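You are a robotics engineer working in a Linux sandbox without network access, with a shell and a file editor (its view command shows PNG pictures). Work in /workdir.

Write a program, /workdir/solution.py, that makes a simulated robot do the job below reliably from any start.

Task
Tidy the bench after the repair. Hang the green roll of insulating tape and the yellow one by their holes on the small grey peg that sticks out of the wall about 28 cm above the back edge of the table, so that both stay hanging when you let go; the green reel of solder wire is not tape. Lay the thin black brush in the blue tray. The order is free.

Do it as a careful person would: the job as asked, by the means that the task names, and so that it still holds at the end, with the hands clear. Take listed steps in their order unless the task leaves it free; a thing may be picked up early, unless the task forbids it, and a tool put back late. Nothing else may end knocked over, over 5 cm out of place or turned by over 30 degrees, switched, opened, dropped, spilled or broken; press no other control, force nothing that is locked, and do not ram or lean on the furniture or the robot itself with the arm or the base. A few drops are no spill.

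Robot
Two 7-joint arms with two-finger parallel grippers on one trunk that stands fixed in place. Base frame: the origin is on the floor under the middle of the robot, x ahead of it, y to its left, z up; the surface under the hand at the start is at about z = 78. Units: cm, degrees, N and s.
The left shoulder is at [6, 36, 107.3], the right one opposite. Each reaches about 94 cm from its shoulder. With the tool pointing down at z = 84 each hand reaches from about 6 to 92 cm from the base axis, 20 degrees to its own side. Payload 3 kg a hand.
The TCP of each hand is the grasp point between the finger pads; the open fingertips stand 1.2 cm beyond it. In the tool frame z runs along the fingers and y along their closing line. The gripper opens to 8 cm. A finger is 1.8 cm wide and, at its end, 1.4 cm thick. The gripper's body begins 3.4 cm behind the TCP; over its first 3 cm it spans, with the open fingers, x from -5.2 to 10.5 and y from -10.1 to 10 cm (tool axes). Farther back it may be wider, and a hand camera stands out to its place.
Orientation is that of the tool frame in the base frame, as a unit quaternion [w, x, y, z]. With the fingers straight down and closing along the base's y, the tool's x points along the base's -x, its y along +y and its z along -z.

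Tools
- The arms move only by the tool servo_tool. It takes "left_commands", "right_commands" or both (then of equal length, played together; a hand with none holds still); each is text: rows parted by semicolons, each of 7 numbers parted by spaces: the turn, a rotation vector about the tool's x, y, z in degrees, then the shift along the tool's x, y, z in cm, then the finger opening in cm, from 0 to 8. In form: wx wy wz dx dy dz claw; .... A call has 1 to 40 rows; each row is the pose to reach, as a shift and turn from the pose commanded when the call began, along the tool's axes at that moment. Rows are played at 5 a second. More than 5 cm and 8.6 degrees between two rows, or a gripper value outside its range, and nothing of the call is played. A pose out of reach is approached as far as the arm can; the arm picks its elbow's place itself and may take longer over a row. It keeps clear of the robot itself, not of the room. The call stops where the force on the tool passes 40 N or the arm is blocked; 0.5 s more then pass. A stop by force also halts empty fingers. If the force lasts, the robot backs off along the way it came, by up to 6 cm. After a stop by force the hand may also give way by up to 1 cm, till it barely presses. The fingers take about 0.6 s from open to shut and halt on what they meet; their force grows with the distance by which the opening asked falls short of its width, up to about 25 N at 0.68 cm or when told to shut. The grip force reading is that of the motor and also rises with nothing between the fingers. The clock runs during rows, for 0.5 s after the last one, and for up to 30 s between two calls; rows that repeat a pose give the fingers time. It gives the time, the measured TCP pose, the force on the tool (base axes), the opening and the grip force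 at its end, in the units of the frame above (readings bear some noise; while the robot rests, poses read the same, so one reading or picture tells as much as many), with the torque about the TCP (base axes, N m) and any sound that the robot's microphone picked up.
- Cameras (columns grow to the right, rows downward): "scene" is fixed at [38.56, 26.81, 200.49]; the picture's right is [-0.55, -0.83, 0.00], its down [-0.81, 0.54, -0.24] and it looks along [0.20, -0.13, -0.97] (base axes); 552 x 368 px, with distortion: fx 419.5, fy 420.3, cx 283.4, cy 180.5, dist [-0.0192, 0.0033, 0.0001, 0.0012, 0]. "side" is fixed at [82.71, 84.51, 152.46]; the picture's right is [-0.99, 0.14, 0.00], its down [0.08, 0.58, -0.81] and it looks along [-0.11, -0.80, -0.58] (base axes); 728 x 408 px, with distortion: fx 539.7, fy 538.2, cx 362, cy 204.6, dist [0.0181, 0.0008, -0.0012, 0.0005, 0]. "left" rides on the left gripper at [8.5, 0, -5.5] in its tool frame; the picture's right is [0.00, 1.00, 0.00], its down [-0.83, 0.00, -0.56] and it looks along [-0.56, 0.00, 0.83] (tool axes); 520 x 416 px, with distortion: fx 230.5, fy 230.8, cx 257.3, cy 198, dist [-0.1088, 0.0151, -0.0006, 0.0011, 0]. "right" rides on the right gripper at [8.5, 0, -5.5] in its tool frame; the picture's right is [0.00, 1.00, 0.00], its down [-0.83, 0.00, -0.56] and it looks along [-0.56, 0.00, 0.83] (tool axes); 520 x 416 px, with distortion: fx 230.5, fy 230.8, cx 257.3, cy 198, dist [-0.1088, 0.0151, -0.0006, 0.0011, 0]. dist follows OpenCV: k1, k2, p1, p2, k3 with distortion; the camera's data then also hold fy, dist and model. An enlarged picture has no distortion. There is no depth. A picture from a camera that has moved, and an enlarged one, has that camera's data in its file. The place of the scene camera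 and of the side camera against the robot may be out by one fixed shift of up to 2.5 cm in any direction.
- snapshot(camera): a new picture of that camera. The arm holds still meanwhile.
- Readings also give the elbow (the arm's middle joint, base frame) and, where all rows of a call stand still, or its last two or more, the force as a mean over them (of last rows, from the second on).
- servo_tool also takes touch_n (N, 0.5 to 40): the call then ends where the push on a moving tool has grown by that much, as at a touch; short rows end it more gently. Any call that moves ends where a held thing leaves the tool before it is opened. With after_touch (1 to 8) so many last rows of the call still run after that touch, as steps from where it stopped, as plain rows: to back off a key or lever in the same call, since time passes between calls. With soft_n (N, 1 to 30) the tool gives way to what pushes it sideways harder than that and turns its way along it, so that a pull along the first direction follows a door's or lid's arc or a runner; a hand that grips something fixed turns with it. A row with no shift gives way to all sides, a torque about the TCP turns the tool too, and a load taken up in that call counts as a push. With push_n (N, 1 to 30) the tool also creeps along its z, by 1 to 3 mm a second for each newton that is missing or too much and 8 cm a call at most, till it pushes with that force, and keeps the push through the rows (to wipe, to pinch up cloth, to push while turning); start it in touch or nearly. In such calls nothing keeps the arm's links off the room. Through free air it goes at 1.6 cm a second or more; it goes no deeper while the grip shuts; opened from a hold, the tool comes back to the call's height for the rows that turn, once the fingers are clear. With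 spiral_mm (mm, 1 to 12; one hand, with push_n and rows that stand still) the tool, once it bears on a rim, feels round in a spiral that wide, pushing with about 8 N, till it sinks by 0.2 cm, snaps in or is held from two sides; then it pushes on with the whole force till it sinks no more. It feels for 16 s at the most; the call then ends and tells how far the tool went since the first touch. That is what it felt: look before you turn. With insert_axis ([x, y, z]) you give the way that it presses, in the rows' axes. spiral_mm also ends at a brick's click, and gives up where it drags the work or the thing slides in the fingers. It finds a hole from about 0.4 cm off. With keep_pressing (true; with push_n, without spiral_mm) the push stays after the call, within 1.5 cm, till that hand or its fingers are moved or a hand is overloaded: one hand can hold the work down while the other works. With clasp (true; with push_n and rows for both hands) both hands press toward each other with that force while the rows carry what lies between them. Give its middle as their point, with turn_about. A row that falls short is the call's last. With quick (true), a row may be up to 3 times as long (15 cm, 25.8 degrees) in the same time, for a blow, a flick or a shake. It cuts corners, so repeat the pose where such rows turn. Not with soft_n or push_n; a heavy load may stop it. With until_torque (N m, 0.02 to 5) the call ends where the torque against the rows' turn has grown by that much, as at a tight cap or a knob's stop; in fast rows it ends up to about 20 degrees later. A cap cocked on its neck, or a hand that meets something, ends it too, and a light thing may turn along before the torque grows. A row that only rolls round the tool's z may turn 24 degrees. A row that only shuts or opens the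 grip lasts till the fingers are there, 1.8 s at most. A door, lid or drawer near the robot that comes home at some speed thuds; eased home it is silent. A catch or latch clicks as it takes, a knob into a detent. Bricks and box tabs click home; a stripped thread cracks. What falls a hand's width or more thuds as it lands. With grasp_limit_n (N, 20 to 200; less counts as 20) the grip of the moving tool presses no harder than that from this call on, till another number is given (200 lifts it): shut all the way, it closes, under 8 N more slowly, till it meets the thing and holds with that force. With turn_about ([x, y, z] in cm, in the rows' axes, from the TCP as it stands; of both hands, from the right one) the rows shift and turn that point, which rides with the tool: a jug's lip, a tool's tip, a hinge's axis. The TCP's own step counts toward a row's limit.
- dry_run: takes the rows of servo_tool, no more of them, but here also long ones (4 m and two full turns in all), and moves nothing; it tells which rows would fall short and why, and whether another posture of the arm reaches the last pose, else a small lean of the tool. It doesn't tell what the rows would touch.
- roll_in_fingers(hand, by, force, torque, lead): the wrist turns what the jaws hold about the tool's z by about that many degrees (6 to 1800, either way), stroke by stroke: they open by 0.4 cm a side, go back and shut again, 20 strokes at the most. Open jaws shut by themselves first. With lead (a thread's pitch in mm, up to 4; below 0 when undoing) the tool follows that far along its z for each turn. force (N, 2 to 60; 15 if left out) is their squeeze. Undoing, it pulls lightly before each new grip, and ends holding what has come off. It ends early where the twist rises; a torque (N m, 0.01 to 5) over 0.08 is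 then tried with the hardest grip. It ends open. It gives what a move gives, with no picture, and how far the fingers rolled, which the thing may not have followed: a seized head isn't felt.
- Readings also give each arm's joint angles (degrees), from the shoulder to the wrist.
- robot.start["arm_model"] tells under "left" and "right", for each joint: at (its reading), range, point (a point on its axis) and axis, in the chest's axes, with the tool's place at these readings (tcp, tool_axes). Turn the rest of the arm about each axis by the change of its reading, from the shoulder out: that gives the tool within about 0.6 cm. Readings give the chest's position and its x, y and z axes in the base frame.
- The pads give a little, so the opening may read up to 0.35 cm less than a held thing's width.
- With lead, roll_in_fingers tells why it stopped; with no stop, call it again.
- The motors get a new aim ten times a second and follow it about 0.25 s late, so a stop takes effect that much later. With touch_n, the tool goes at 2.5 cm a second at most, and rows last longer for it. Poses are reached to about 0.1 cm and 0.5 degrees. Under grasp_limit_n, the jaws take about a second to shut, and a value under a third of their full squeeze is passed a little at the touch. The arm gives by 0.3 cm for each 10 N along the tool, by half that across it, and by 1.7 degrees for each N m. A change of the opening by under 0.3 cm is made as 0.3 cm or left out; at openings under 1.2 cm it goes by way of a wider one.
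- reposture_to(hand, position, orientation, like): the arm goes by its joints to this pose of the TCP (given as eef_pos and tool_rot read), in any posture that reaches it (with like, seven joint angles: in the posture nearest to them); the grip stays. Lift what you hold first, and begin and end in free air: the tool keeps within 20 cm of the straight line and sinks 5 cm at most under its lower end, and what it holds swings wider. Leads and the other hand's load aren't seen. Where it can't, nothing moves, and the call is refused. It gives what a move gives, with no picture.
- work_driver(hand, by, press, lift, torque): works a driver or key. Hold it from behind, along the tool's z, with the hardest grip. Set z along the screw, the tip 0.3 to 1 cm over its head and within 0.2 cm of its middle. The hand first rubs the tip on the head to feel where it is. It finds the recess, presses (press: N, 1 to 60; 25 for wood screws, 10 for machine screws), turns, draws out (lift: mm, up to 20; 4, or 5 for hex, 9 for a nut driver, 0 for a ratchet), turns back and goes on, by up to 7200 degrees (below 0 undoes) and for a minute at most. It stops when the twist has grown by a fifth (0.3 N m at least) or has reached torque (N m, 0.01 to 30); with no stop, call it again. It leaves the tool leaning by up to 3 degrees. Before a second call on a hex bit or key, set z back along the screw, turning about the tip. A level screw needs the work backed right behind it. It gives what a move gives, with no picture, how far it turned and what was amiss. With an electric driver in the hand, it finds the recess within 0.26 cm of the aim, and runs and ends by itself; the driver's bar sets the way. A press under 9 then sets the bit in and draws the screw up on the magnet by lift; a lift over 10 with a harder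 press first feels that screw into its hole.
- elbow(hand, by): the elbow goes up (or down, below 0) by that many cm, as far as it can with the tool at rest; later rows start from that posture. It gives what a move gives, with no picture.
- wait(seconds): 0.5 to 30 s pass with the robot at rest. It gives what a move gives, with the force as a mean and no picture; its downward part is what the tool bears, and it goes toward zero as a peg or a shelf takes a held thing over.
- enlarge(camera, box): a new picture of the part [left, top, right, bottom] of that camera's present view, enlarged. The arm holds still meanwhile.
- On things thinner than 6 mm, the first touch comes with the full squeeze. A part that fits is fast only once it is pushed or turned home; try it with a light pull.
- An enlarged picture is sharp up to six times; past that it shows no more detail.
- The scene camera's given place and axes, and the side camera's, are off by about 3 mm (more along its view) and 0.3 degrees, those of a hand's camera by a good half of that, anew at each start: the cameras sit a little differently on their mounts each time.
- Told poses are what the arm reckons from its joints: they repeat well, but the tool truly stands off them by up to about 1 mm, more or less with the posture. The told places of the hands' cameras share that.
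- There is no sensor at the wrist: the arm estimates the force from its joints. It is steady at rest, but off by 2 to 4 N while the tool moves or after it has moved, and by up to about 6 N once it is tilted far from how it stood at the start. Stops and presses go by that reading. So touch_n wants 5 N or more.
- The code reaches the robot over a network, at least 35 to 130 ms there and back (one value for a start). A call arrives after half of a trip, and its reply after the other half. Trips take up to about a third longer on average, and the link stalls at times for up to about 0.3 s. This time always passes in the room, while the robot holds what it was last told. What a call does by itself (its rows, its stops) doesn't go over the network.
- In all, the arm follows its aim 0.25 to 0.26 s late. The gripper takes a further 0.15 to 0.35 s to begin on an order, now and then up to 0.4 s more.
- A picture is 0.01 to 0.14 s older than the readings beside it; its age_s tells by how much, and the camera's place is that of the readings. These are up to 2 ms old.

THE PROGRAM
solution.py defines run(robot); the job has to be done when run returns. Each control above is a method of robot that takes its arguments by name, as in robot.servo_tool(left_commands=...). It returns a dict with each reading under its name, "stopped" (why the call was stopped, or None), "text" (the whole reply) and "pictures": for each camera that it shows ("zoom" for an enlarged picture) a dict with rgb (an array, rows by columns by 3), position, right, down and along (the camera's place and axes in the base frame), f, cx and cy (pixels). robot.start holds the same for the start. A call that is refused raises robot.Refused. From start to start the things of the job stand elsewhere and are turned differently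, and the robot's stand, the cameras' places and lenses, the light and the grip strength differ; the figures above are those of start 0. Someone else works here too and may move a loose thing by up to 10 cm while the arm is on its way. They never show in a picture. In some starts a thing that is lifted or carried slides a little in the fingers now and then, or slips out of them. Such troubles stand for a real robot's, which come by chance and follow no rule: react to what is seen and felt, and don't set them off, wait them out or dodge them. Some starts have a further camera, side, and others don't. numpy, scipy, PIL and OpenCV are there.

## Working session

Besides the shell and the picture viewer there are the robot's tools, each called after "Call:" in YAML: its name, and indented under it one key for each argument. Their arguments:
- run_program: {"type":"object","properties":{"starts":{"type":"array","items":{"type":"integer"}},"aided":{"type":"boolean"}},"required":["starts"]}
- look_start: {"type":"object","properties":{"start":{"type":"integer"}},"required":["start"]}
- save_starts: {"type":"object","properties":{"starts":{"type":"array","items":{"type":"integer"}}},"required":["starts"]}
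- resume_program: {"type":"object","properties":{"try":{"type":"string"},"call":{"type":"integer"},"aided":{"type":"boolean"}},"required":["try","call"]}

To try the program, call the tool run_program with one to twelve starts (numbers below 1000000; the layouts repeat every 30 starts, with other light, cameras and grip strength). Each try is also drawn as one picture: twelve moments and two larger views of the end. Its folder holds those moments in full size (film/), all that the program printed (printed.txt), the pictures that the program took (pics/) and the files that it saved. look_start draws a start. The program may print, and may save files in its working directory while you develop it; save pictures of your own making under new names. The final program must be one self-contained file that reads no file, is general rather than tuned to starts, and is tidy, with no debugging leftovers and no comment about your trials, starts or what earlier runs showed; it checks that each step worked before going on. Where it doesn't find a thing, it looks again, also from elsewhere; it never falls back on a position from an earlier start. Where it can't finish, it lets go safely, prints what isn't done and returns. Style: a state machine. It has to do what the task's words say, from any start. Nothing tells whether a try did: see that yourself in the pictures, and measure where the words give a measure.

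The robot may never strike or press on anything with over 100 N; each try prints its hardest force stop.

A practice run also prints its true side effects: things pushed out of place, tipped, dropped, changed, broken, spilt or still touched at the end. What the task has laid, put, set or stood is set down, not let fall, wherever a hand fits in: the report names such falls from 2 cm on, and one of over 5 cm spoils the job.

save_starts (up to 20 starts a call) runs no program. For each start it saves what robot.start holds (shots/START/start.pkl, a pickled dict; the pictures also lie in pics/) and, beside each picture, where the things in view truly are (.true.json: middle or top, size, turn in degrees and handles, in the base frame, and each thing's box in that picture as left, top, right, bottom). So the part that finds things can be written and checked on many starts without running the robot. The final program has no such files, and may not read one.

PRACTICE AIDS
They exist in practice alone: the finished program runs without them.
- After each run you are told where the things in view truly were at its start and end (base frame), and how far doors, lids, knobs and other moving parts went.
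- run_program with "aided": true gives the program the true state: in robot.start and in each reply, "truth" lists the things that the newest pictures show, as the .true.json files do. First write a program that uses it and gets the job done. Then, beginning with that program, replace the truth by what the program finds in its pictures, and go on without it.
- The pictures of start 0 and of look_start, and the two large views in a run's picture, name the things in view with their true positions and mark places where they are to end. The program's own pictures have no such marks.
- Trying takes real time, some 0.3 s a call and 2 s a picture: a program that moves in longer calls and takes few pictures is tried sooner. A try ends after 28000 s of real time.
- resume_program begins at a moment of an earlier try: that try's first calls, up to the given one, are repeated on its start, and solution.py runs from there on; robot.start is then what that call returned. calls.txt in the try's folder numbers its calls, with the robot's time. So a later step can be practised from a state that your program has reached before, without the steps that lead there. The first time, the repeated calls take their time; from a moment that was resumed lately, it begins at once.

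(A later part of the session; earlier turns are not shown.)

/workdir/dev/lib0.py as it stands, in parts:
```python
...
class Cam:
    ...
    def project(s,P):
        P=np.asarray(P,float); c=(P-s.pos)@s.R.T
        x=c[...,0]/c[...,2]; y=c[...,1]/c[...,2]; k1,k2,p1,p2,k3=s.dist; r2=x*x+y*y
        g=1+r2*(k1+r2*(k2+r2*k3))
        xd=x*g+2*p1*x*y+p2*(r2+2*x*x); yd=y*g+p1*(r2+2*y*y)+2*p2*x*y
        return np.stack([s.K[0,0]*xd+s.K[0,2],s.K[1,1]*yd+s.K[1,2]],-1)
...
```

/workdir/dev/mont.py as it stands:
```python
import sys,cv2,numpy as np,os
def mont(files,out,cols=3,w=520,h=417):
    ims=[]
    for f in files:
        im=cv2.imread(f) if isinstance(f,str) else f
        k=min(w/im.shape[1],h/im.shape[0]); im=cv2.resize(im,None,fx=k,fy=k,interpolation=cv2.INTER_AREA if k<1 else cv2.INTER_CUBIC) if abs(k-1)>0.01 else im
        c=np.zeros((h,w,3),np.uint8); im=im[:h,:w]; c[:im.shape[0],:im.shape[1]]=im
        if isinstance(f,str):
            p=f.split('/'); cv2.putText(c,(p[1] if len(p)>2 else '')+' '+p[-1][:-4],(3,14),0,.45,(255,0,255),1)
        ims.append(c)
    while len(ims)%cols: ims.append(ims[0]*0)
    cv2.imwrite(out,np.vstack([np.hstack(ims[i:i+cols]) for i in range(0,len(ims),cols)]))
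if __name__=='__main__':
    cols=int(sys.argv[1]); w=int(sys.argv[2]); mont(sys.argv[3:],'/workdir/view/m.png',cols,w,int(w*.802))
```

View /workdir/view/m.png

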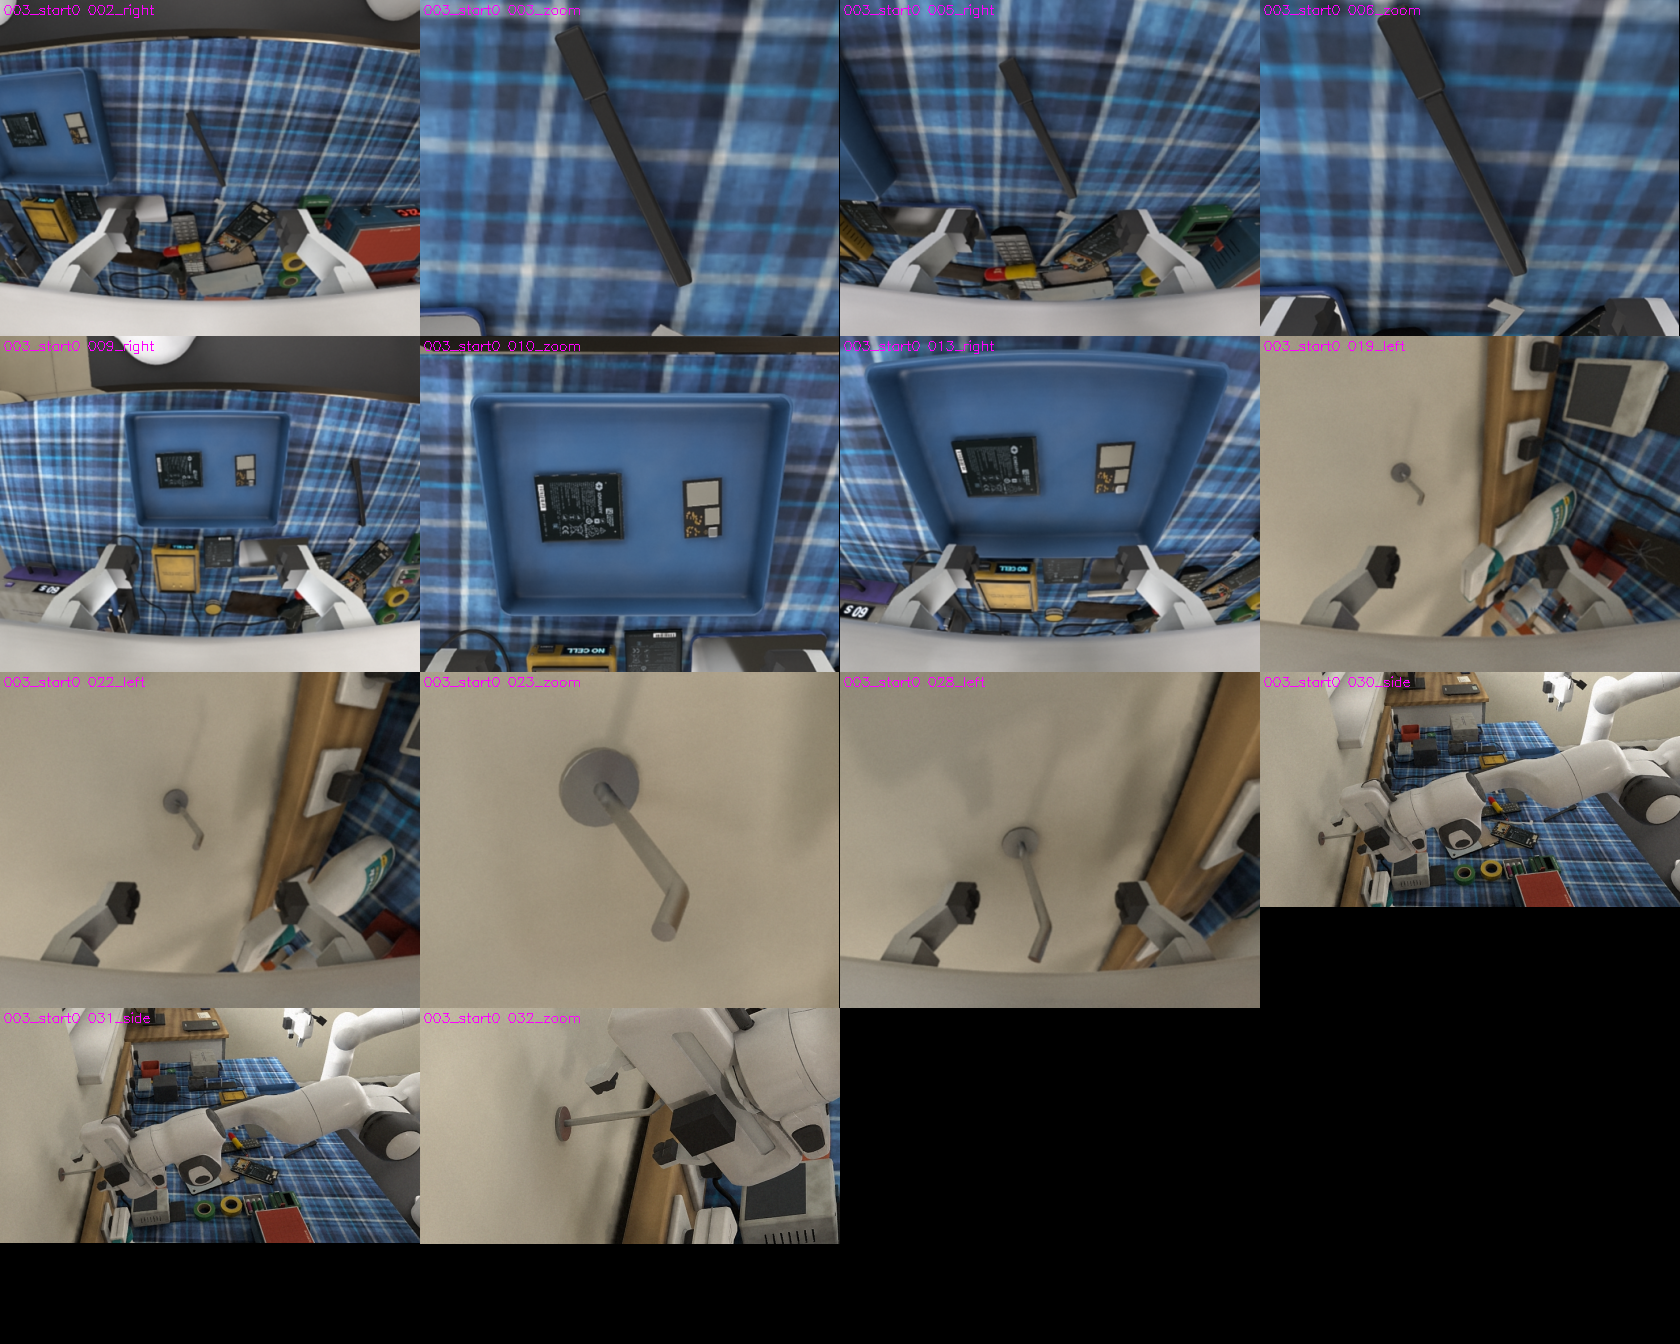

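```bash
cd /workdir; cat > dev/t2.py <<'E'
import sys; sys.path.insert(0,'dev')
from lib0 import *
import json
def load(P):
    d=json.load(open(P+'.json')); d['rgb']=cv2.imread(P+'.png')[...,::-1]; return Cam(d)
def ortho(c,x0,x1,y0,y1,z,res):
    xs=np.arange(x1,x0,-res); ys=np.arange(y1,y0,-res); X,Y=np.meshgrid(xs,ys,indexing='ij')
    uv=c.project(np.stack([X,Y,np.full_like(X,z)],-1)).astype(np.float32)
    return cv2.remap(np.ascontiguousarray(c.rgb),uv[...,0],uv[...,1],cv2.INTER_LINEAR)
if __name__=='__main__':
    P='runs/003_start0/pics/'
    a=load(P+'010_zoom'); b=load(P+'013_right')
    ims=[]
    for z in (78.3,81.5,82.0):
        A=ortho(a,20,44,-42,-12,z,.06); B=ortho(b,20,44,-42,-12,z,.06)
        ims.append(np.vstack([A,B]))
    cv2.imwrite('view/m.png',np.hstack(ims)[...,::-1])
E
python3 dev/t2.py; ls runs/003_start0/pics/*.png
```

```text
runs/003_start0/pics/000_left.png
runs/003_start0/pics/000_right.png
runs/003_start0/pics/000_scene.png
runs/003_start0/pics/000_side.png
runs/003_start0/pics/002_right.png
runs/003_start0/pics/003_zoom.png
runs/003_start0/pics/005_right.png
runs/003_start0/pics/006_zoom.png
runs/003_start0/pics/009_right.png
runs/003_start0/pics/010_zoom.png
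runs/003_start0/pics/013_right.png
runs/003_start0/pics/019_left.png
runs/003_start0/pics/022_left.png
runs/003_start0/pics/023_zoom.png
runs/003_start0/pics/028_left.png
runs/003_start0/pics/030_side.png
runs/003_start0/pics/031_side.png
runs/003_start0/pics/032_zoom.png
```

View /workdir/view/m.png

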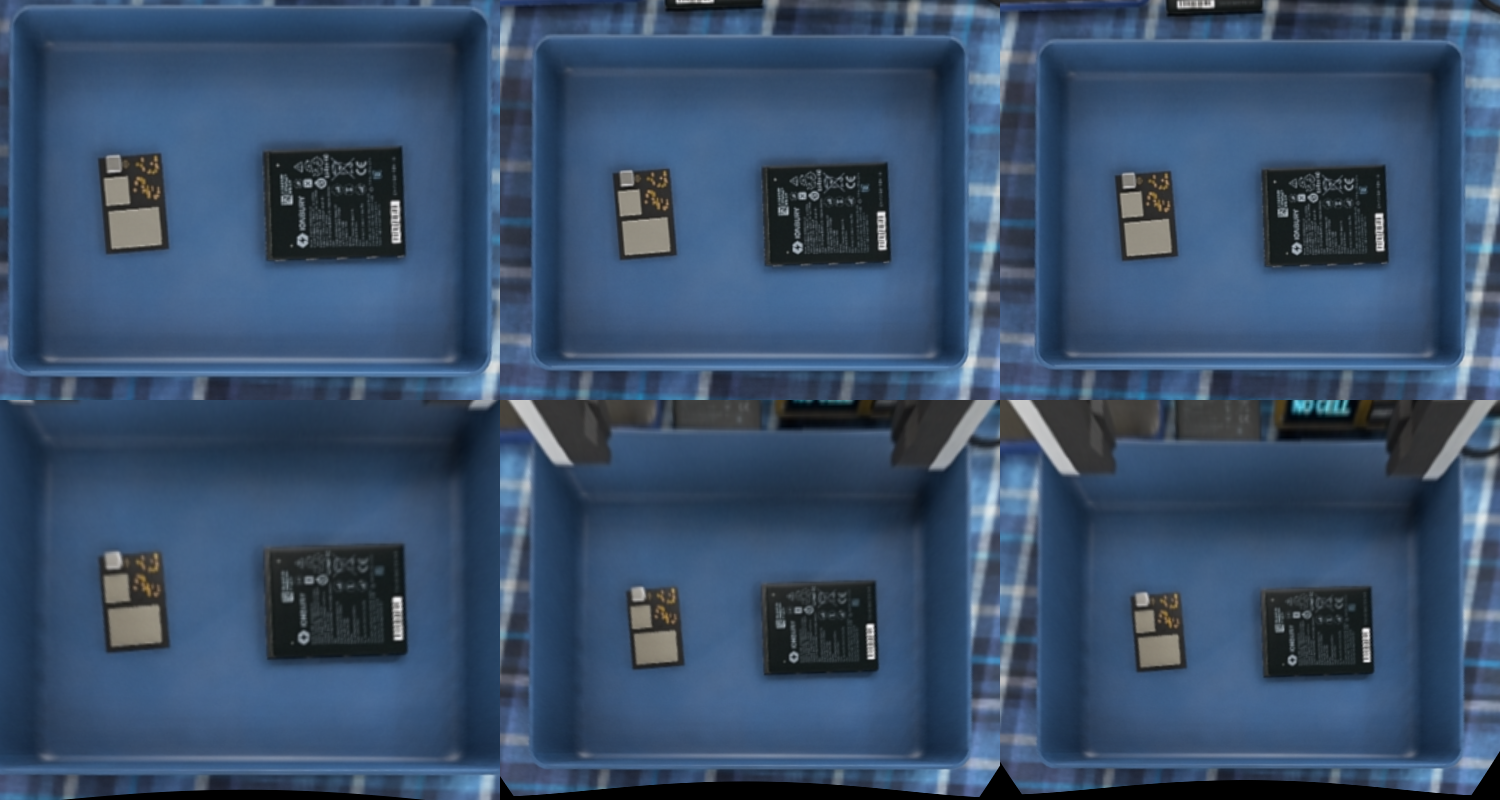

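```bash
cd /workdir; cat > solution.py <<'E'
import numpy as np, pickle, cv2
from scipy.spatial.transform import Rotation as Rot
DOWN=np.diag([-1.,1,-1])
E3=lambda a,v: Rot.from_euler(a,v,degrees=True).as_matrix()
ori=lambda yaw,pitch=0,roll=0: E3('z',yaw)@E3('y',-pitch)@DOWN@E3('z',roll)
def quat2R(q): return Rot.from_quat([q[1],q[2],q[3],q[0]]).as_matrix()
class Bot:
    def __init__(s,robot):
        s.robot=robot; s.last=robot.start; s.grip={'left':8,'right':8}; s.seen={}; s.truth=[]; s.note(robot.start)
    def note(s,r):
        if 'left_eef_pos' in r: s.last=r
        if r.get('truth'): s.truth=r['truth']
        cur=[(t['name'][:10],t['centre'],t['yaw'],t['tilt']) for t in s.truth if t['name'] in('insulating tape','anti-static brush')]
        if cur!=s.seen: print('     truth',cur); s.seen=cur
    def pose(s,h): return np.array(s.last[h+'_eef_pos']),quat2R(s.last[h+'_tool_rot'])
    def go(s,h,*way,step=3,turn=7,w=None,**kw):
        if w is not None: s.grip[h]=w
        p,R=s.pose(h); pts=[]
        for q,Q in way:
            q=np.array(q,float); rv=Rot.from_matrix(R.T@Q).as_rotvec(degrees=True)
            n=int(max(1,np.ceil(np.linalg.norm(rv)/turn),np.ceil(np.linalg.norm(q-p)/step)))
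            pts+=[(p+(q-p)*k/n,R@Rot.from_rotvec(rv*k/n,degrees=True).as_matrix()) for k in range(1,n+1)]
            p,R=q,Q
        for i in range(0,len(pts),40):
            p0,R0=s.pose(h)
            rows=';'.join(' '.join(f'{v:.3f}' for v in [*Rot.from_matrix(R0.T@Q).as_rotvec(degrees=True),*(R0.T@(q-p0)),s.grip[h]]) for q,Q in pts[i:i+40])
            r=s.robot.servo_tool(**{h+'_commands':rows},**kw)
            print(h,r['t'],np.round(p,1),r[h+'_eef_pos'],r[h+'_width'],r[h+'_grip_force'],r[h+'_joint angles'],r[h+'_force'],r['stopped'],[l for l in r['text'].split('\n') if not l.startswith(('left','right','chest','t:'))])
            s.note(r)
            if r['stopped']: return r['stopped']
    def jaws(s,h,w):
        s.grip[h]=w; r=s.robot.servo_tool(**{h+'_commands':f'0 0 0 0 0 0 {w}'})
        print('jaws',h,r['t'],r[h+'_width'],r[h+'_grip_force'],r['stopped'],[l for l in r['text'].split('\n') if not l.startswith(('left','right','chest','t:'))]); s.note(r); return r[h+'_width']
    def snap(s,c):
        r=s.robot.snapshot(camera=c); s.note(r); return r
    def get(s,name): return [t for t in s.truth if t['name']==name]
def run(robot):
    B=Bot(robot)
    tr=np.array(B.get('parts tray')[0]['top']); pg=np.array(B.get('tape peg')[0]['top'])
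    for attempt in range(4):
        t=B.get('anti-static brush')[0]; b=np.array(t['centre'])
        B.go('right',(b+[0,0,25],ori(0,-10)),w=8); B.snap('right')
        for k in range(3):
            t=B.get('anti-static brush')[0]; b=np.array(t['centre']); yaw=(t['yaw']+100)%180-100
            B.go('right',(b+[0,0,8],ori(yaw)),w=4); B.snap('right')
            if np.linalg.norm(b-B.get('anti-static brush')[0]['centre'])<.3: break
        B.go('right',([b[0],b[1],79.4],ori(yaw)),step=1.5,touch_n=10); B.snap('right')
        w=B.jaws('right',0)
        if w<.3:
            B.jaws('right',4); B.go('right',(b+[0,0,8],ori(yaw))); continue
        st=B.go('right',([b[0],b[1],86],ori(yaw)),step=1.5); B.snap('right')
        if st: continue
        end=90 if yaw>0 else -90
        P=tr+[6.2,0,0]
        st=B.go('right',([P[0],P[1],86],ori(end))); B.snap('right')
        if st: continue
        st=B.go('right',([P[0],P[1],79.75],ori(end)),step=1,touch_n=8); B.snap('right')
        B.jaws('right',2.2)
        B.go('right',([P[0],P[1],90],ori(end)),step=1.5); B.snap('right')
        break
    B.go('right',([45,-35,110],ori(0)),w=8); B.snap('right')
    y=pg[1]
    for attempt in range(6):
        B.go('left',([70,y-9,100],ori(0))); B.snap('left')
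        todo=[t for t in B.get('insulating tape') if t['centre'][2]<95]
        if not todo: break
        c=np.array(todo[0]['centre'])
        for k in range(3):
            B.go('left',(c+[0,0,9],ori(-12)),w=8); B.snap('left')
            c2=min((np.array(t['centre']) for t in B.get('insulating tape') if t['centre'][2]<95),key=lambda q:np.linalg.norm(q-c))
            d=np.linalg.norm(c2-c); c=c2
            if d<.3: break
        B.go('left',(c+[0,0,.7],ori(-12)),step=1.5,touch_n=10); B.snap('left')
        w=B.jaws('left',0)
        if w<5:
            B.jaws('left',8); B.go('left',(c+[0,0,9],ori(-12))); continue
        st=B.go('left',(c+[0,0,12],ori(-12)),step=2); B.snap('left')
        if st: B.jaws('left',8); continue
        R=ori(0,70,-90); z=R[:,2]
        tip=np.array([96.8,y,107.45]); 
        pre=tip-z*3.0
        st=B.go('left',([78,y-6,104],ori(0,25,-45)),([86,y-3,110],ori(0,50,-90)),(pre,R)); B.snap('left')
        back=lambda: B.go('left',([86,y-3,110],ori(0,50,-90)),([78,y-6,104],ori(0,25,-45)),w=8)
        if st: continue
        st=B.go('left',([97.4,y,106.8],R),([99.2,y,106.0],R),step=.7,touch_n=8); B.snap('left')
        B.go('left',([99.2,y,105.8],R),step=.7,touch_n=8)
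        B.jaws('left',8); B.snap('left'); 
        if 'side' in robot.start['pictures']: B.snap('side')
        B.go('left',(pre,R),step=1); B.snap('left')
        back()
E
```

```text
(no output)
```

Call:
run_program:
  starts: [0]
  aided: true

```text
start 0: the program ran to its end; ended at 79 s after 60 calls; force stops 0; side effects: none; picture: runs/004_start0/film.png
truly, at the start (base frame, cm): insulating tape middle [74.5, 26.5, 78.9], turned -90.0 degrees; tape peg top [101.0, 35.0, 106.5], turned -90.0 degrees; insulating tape middle [66.5, 26.0, 78.9], turned -90.0 degrees; anti-static brush middle [36.5, 3.8, 78.7], turned -157.0 degrees; parts tray top [32.0, -27.0, 78.3], turned 0.0 degrees; yellow and red screwdriver middle [58.8, 0.7, 80.8], turned -75.0 degrees; remote exit key middle [61.5, -2.2, 79.7], slid to -0.0 (shut 0.0, open 0.1); remote channel down key middle [58.5, -2.3, 79.7], slid to -0.0 (shut 0.0, open 0.1); remote text key middle [57.3, -2.4, 79.7], slid to -0.0 (shut 0.0, open 0.1); remote number three key middle [56.0, -2.6, 79.7], slid to -0.0 (shut 0.0, open 0.1); remote right arrow key middle [62.8, -1.4, 79.7], slid to -0.0 (shut 0.0, open 0.1); remote play key middle [64.2, -1.9, 79.7], slid to -0.0 (shut 0.0, open 0.1); remote number six key middle [54.9, -2.7, 79.7], slid to -0.0 (shut 0.0, open 0.1); remote down arrow key middle [61.6, -0.5, 79.7], slid to -0.0 (shut 0.0, open 0.1); remote mute key middle [57.1, -0.9, 79.7], slid to -0.0 (shut 0.0, open 0.1); remote number nine key middle [53.8, -2.8, 79.7], slid to -0.0 (shut 0.0, open 0.1)
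truly, at the end (base frame, cm): insulating tape middle [102.5, 35.0, 104.7], turned 83.0 degrees; tape peg top [101.0, 35.0, 106.5], turned -90.0 degrees; insulating tape middle [100.3, 35.0, 104.9], turned 75.0 degrees; anti-static brush middle [38.3, -27.0, 79.1], turned -90.0 degrees; parts tray top [32.1, -27.0, 78.3], turned 0.0 degrees; triple-a cell middle [61.2, 26.5, 78.9], turned -90.0 degrees; triple-a cell middle [59.5, 26.5, 78.9], turned -90.0 degrees; cell dish middle [59.5, 26.5, 78.7], turned -90.0 degrees; triple-a cell middle [57.8, 26.5, 78.9], turned -90.0 degrees; label printer key middle [84.3, 22.8, 80.2], slid to -0.0 (shut 0.0, open 0.2); cell tester slider middle [52.3, 29.3, 80.7], slid to -0.0 (shut 0.0, open 0.4); heating plate cord middle [82.0, 37.1, 78.8]; label printer middle [87.2, 25.0, 81.1], turned -90.0 degrees; tablet middle [75.1, 9.3, 78.6], turned -73.0 degrees; steel shield plate middle [56.7, 15.6, 78.0], turned -90.0 degrees; old phone screen middle [66.4, 9.4, 78.2], turned -158.0 degrees
truly, parts that move: remote exit key slides from 0 (shut) to 1 (open) mm: -0 at the start, -0 to -0 on the way, -0 at the end; remote channel down key slides from 0 (shut) to 1 (open) mm: -0 at the start, -0 to -0 on the way, -0 at the end; remote text key slides from 0 (shut) to 1 (open) mm: -0 at the start, -0 to -0 on the way, -0 at the end; remote number three key slides from 0 (shut) to 1 (open) mm: -0 at the start, -0 to -0 on the way, -0 at the end; remote right arrow key slides from 0 (shut) to 1 (open) mm: -0 at the start, -0 to -0 on the way, -0 at the end; remote play key slides from 0 (shut) to 1 (open) mm: -0 at the start, -0 to -0 on the way, -0 at the end; remote number six key slides from 0 (shut) to 1 (open) mm: -0 at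 the start, -0 to -0 on the way, -0 at the end; remote down arrow key slides from 0 (shut) to 1 (open) mm: -0 at the start, -0 to -0 on the way, -0 at the end
29. 104.] [78.03, 29.01, 104.04] 8.0 0.0 [11.4, 21.5, -6.1, 102.4, -1.2, 31.4, 52.4] [0.8, 0.5, 0.9] None []
left 52.8 [ 70.  26. 100.] [70.0, 26.01, 99.99] 8.0 0.0 [5.8, 20.8, 3.4, 101.0, -1.2, 58.0, 9.5] [-0.2, 1.4, 1.3] None []
left 54.4 [66.5 26.  87.9] [66.51, 26.06, 87.87] 8.0 0.1 [4.8, 25.8, 4.7, 113.4, -3.4, 40.9, -0.6] [0.1, 1.7, 0.6] None []
left 58.4 [66.5 26.  79.6] [66.51, 25.94, 79.6] 8.0 0.1 [5.6, 35.4, 3.8, 112.3, -4.4, 32.4, 0.3] [0.9, 0.3, 0.2] None []
jaws left 60.3 6.0 25.2 None []
     truth [('insulating', [100.7, 35.0, 104.8], 82.0, 86), ('insulating', [66.5, 26.0, 79.0], -90.0, 0), ('anti-stati', [38.3, -27.0, 79.1], -90.0, 0)]
left 62.1 [66.5 26.  90.9] [66.45, 26.01, 90.84] 6.0 25.0 [4.6, 22.6, 5.0, 113.2, -2.6, 44.2, -0.7] [1.4, 0.5, -0.2] None []
     truth [('insulating', [100.7, 35.0, 104.8], 82.0, 86), ('insulating', [66.4, 26.0, 90.2], -90.0, 0), ('anti-stati', [38.3, -27.0, 79.1], -90.0, 0)]
left 67.0 [ 94.   35.  108.5] [94.06, 35.06, 108.54] 6.0 25.2 [0.5, 48.8, 3.5, 74.7, 13.7, -13.9, 75.3] [-0.7, 0.4, 2.0] None []
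     truth [('insulating', [100.7, 35.0, 104.8], 82.0, 86), ('insulating', [94.7, 35.1, 108.3], 33.0, 70), ('anti-stati', [38.3, -27.0, 79.1], -90.0, 0)]
     truth [('insulating', [100.7, 35.0, 104.8], 82.0, 86), ('insulating', [94.7, 35.0, 108.3], 33.0, 70), ('anti-stati', [38.3, -27.0, 79.1], -90.0, 0)]
left 69.9 [ 99.2  35.  106. ] [99.15, 34.96, 105.91] 6.0 24.7 [4.6, 66.5, -5.6, 46.8, 15.8, -3.3, 79.8] [0.0, 0.0, 0.8] None []
     truth [('insulating', [102.3, 35.0, 104.7], 82.0, 86), ('insulating', [99.8, 34.9, 105.7], 32.0, 70), ('anti-stati', [38.3, -27.0, 79.1], -90.0, 0)]
left 70.8 [ 99.2  35.  105.8] [99.19, 35.08, 105.83] 6.0 25.2 [3.6, 66.6, -3.5, 46.4, 15.4, -2.8, 78.6] [-0.3, 0.0, 1.1] None []
     truth [('insulating', [102.4, 35.0, 104.7], 83.0, 86), ('insulating', [99.8, 35.1, 105.6], 32.0, 70), ('anti-stati', [38.3, -27.0, 79.1], -90.0, 0)]
jaws left 72.0 8.0 0.1 None []
     truth [('insulating', [102.5, 35.0, 104.7], 83.0, 86), ('insulating', [100.3, 35.0, 104.9], 75.0, 86), ('anti-stati', [38.3, -27.0, 79.1], -90.0, 0)]
left 74.2 [ 94.   35.  108.5] [93.99, 35.0, 108.46] 8.0 0.2 [0.5, 48.8, 3.8, 74.9, 15.3, -14.3, 73.3] [-0.9, 0.5, 0.1] None []
left 77.1 [ 78.  29. 104.] [78.03, 28.97, 104.13] 8.0 0.0 [13.5, 21.6, -8.4, 102.3, 0.9, 31.6, 50.6] [0.7, -0.2, 1.3] None []
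left 79.2 [ 70.  26. 100.] [70.0, 26.02, 99.99] 8.0 0.0 [8.3, 20.9, 0.6, 100.9, -0.1, 58.1, 9.2] [0.5, 0.0, 0.1] None []
```

```bash
cd /workdir; head -32 runs/004_start0/printed.txt | cut -c1-260; python3 dev/mont.py 5 340 $(ls runs/004_start0/pics/*.png | grep -v /000_)
```

```text
     truth [('insulating', [74.5, 26.5, 78.9], -90.0, 0), ('insulating', [66.5, 26.0, 78.9], -90.0, 0), ('anti-stati', [36.5, 3.8, 78.7], -157.0, 0)]
right 2.8 [ 36.5   3.8 103.7] [36.46, 3.83, 103.63] 8.0 0.0 [32.8, -2.4, 17.2, 125.4, 9.2, 63.5, 45.5] [-0.7, 0.3, 0.2] None []
right 4.6 [36.5  3.8 86.7] [36.46, 3.86, 86.79] 4.0 0.1 [34.5, 13.0, 17.3, 137.0, -6.7, 30.9, 33.9] [-0.6, 1.4, 1.7] None []
right 8.2 [36.5  3.8 79.4] [36.54, 3.78, 79.34] 4.0 0.0 [38.0, 24.0, 12.5, 135.6, -14.0, 21.7, 39.5] [-1.5, 0.7, 0.7] None []
jaws right 9.5 0.93 24.9 None []
     truth [('insulating', [74.5, 26.5, 78.9], -90.0, 0), ('insulating', [66.5, 26.0, 78.9], -90.0, 0), ('anti-stati', [36.5, 3.7, 78.7], -157.0, 0)]
right 11.1 [36.5  3.8 86. ] [36.53, 3.65, 86.0] 0.93 25.0 [34.9, 13.8, 16.7, 137.5, -8.1, 29.3, 35.2] [-0.1, -0.6, -0.2] None []
     truth [('insulating', [74.5, 26.5, 78.9], -90.0, 0), ('insulating', [66.5, 26.0, 78.9], -90.0, 0), ('anti-stati', [36.5, 3.7, 85.4], -157.0, 1)]
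right 13.9 [ 38.2 -27.   86. ] [38.22, -26.92, 86.11] 0.93 25.3 [13.9, -8.7, 2.0, 168.0, 0.9, 20.7, -74.7] [-0.7, -0.4, 1.0] None []
     truth [('insulating', [74.5, 26.5, 78.9], -90.0, 0), ('insulating', [66.5, 26.0, 78.9], -90.0, 0), ('anti-stati', [38.2, -27.0, 85.5], -90.0, 0)]
right 17.1 [ 38.2 -27.   79.8] [38.16, -26.97, 79.76] 0.93 25.0 [13.8, 7.0, 1.3, 166.5, -2.1, 6.5, -73.1] [-0.6, 1.5, 1.2] None []
     truth [('insulating', [74.5, 26.5, 78.9], -90.0, 0), ('insulating', [66.5, 26.0, 78.9], -90.0, 0), ('anti-stati', [38.2, -27.0, 79.1], -90.0, 0)]
jaws right 18.3 2.23 0.0 None []
     truth [('insulating', [74.5, 26.5, 78.9], -90.0, 0), ('insulating', [66.5, 26.0, 78.9], -90.0, 0), ('anti-stati', [38.3, -27.0, 79.1], -90.0, 0)]
right 20.3 [ 38.2 -27.   90. ] [38.31, -27.04, 89.94] 2.23 0.1 [13.7, -17.2, 2.1, 167.4, 1.3, 30.0, -75.3] [0.4, -0.1, -0.2] None []
right 23.5 [ 45. -35. 110.] [45.09, -34.93, 110.01] 8.0 0.0 [-8.5, -29.3, 9.0, 143.1, 4.9, 66.2, -2.5] [-0.9, 1.2, 0.0] None []
left 26.7 [ 70.  26. 100.] [69.99, 26.01, 99.92] 8.0 0.1 [3.3, 21.0, 6.3, 100.9, -2.6, 58.3, 10.5] [0.7, 0.2, -0.6] None []
left 28.4 [74.5 26.5 87.9] [74.58, 26.51, 88.04] 8.0 0.1 [2.1, 37.8, 6.8, 92.8, -5.3, 49.6, -0.8] [1.0, 0.9, 0.5] None []
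left 32.4 [74.5 26.5 79.6] [74.44, 26.56, 79.54] 8.0 0.1 [2.7, 46.3, 5.9, 92.0, -6.2, 41.9, -0.7] [0.7, 0.0, 0.0] None []
jaws left 34.4 6.0 24.3 None []
     truth [('insulating', [74.5, 26.5, 79.0], -90.0, 0), ('insulating', [66.5, 26.0, 78.9], -90.0, 0), ('anti-stati', [38.3, -27.0, 79.1], -90.0, 0)]
left 36.1 [74.5 26.5 90.9] [74.48, 26.49, 90.79] 6.0 25.2 [2.3, 35.3, 6.8, 92.4, -5.0, 52.8, -1.3] [0.2, 0.2, -0.9] None []
     truth [('insulating', [74.6, 26.5, 90.2], -90.0, 0), ('insulating', [66.5, 26.0, 78.9], -90.0, 0), ('anti-stati', [38.3, -27.0, 79.1], -90.0, 0)]
left 40.8 [ 94.   35.  108.5] [93.84, 34.92, 108.8] 6.0 24.9 [0.9, 48.3, 2.5, 75.6, 12.0, -14.6, 77.5] [-0.5, -0.8, 0.6] None []
     truth [('insulating', [94.4, 35.0, 108.6], 33.0, 70), ('insulating', [66.5, 26.0, 78.9], -90.0, 0), ('anti-stati', [38.3, -27.0, 79.1], -90.0, 0)]
     truth [('insulating', [94.5, 35.1, 108.6], 33.0, 70), ('insulating', [66.5, 26.0, 78.9], -90.0, 0), ('anti-stati', [38.3, -27.0, 79.1], -90.0, 0)]
left 43.8 [ 99.2  35.  106. ] [99.3, 34.98, 105.86] 6.0 25.6 [3.5, 67.1, -3.7, 45.7, 13.2, -3.0, 80.7] [-0.8, 0.3, 0.4] None []
     truth [('insulating', [99.9, 35.1, 105.7], 32.0, 70), ('insulating', [66.5, 26.0, 78.9], -90.0, 0), ('anti-stati', [38.3, -27.0, 79.1], -90.0, 0)]
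left 44.7 [ 99.2  35.  105.8] [99.23, 35.04, 105.83] 6.0 24.7 [3.5, 66.5, -3.7, 46.6, 13.3, -2.6, 80.6] [0.1, -0.2, 0.1] None []
     truth [('insulating', [99.8, 35.2, 105.6], 32.0, 70), ('insulating', [66.5, 26.0, 78.9], -90.0, 0), ('anti-stati', [38.3, -27.0, 79.1], -90.0, 0)]
jaws left 45.8 8.0 0.0 None []
     truth [('insulating', [100.7, 35.0, 104.8], 82.0, 86), ('insulating', [66.5, 26.0, 78.9], -90.0, 0), ('anti-stati', [38.3, -27.0, 79.1], -90.0, 0)]
```

View /workdir/view/m.png

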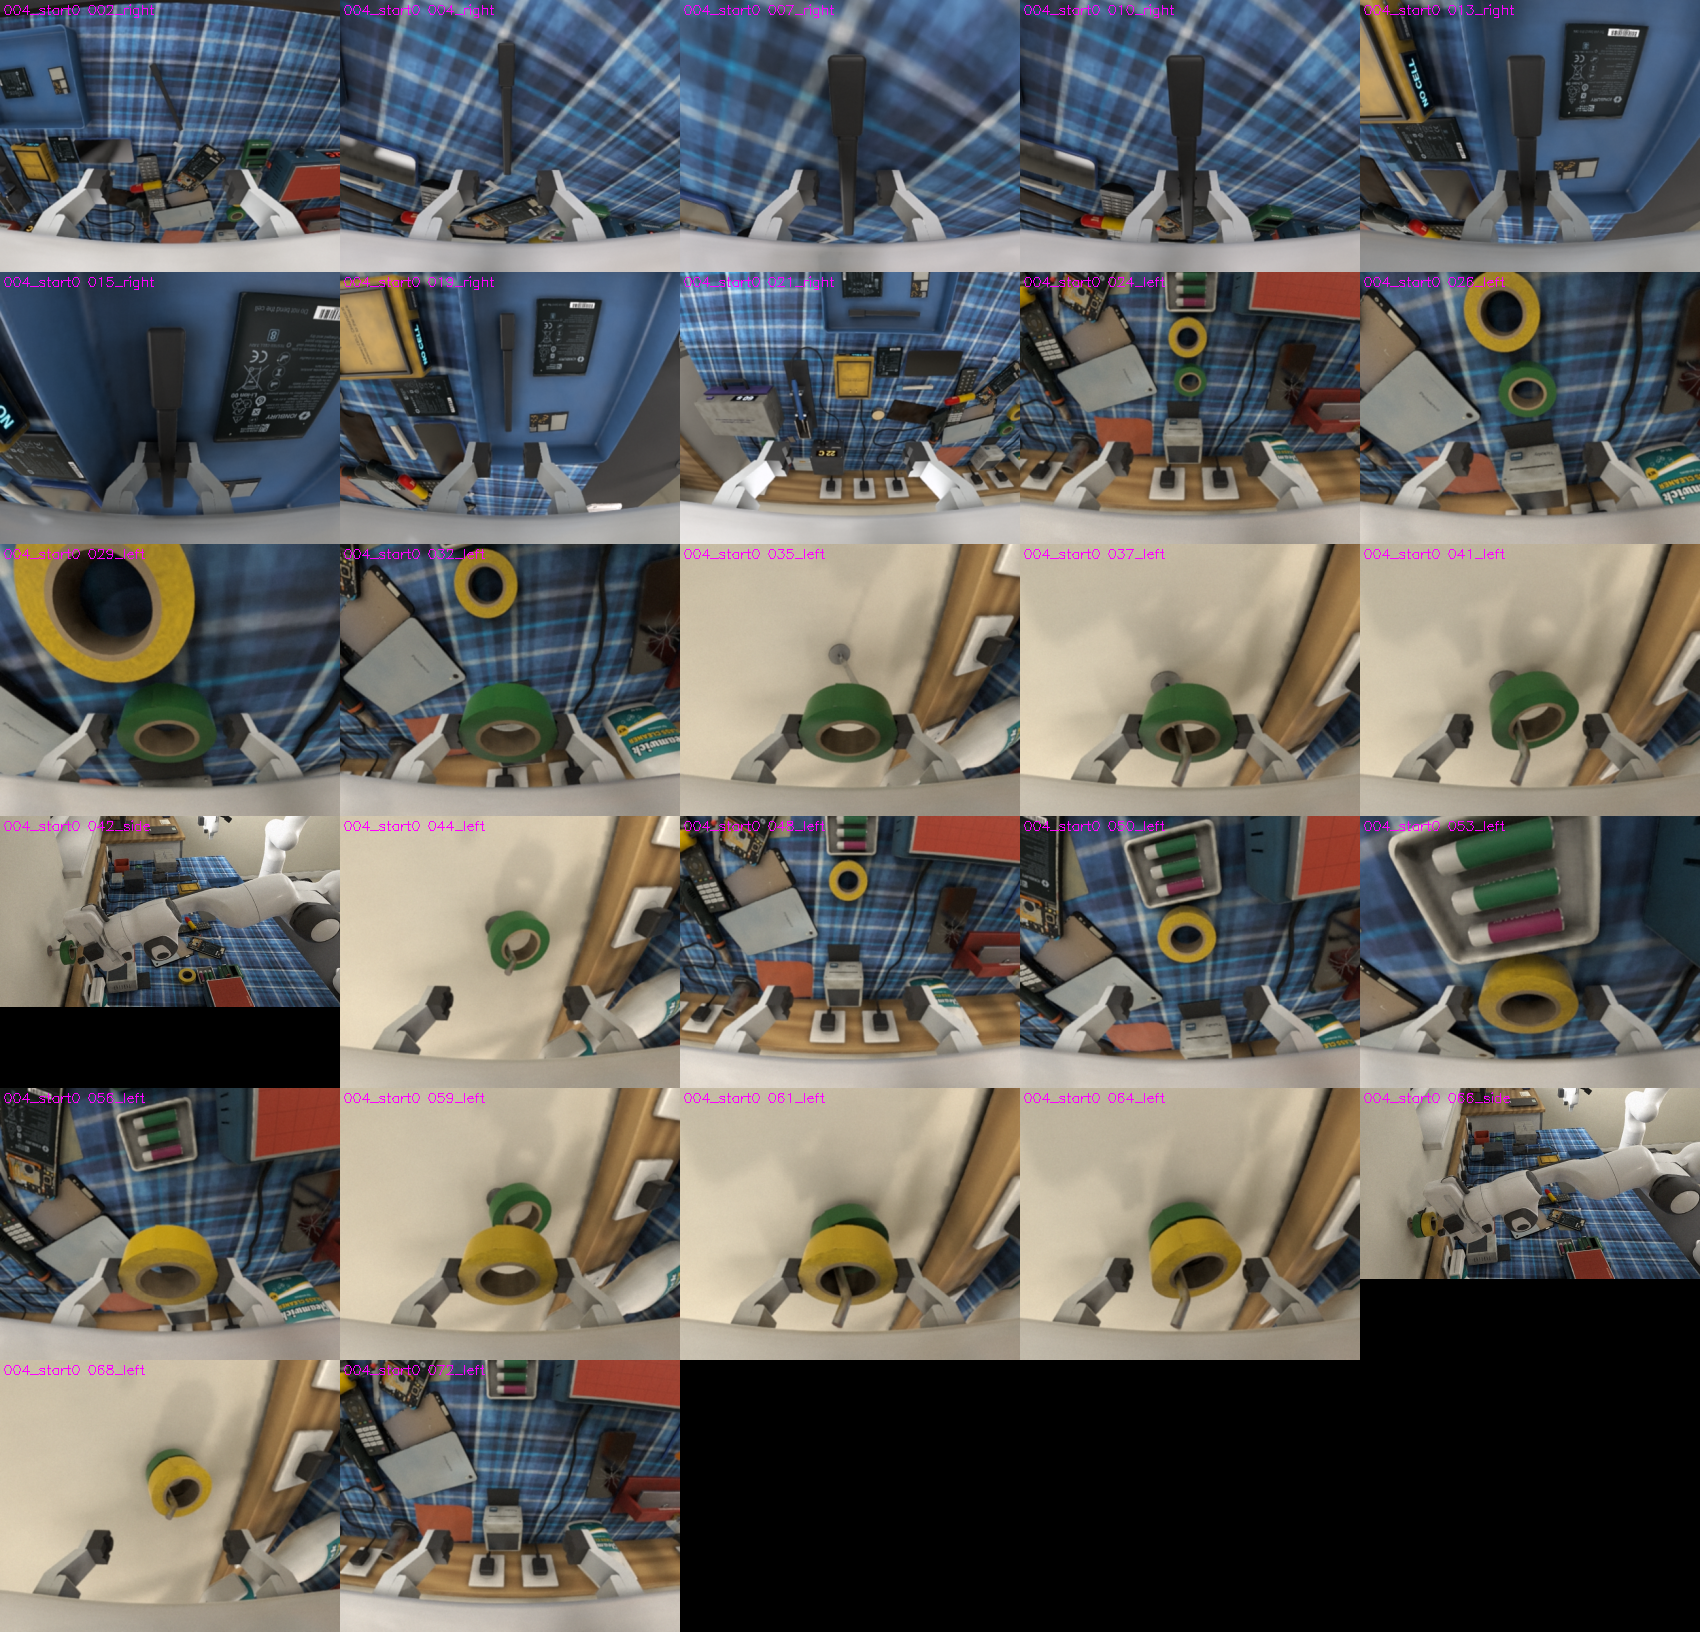

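```bash
cd /workdir; python3 - <<'E'
s=open('solution.py').read()
s=s.replace("class Bot:","def print(*a):\n    with open('log.txt','a') as f: f.write(' '.join(str(x) for x in a)+'\\n')\nclass Bot:")
s=s.replace("P=tr+[6.2,0,0]","P=tr+[5.9,0,0]").replace("B.jaws('right',2.2)","B.jaws('right',1.8)")
open('solution.py','w').write(s)
E
cp solution.py dev/aided1.py
```

```text
(no output)
```

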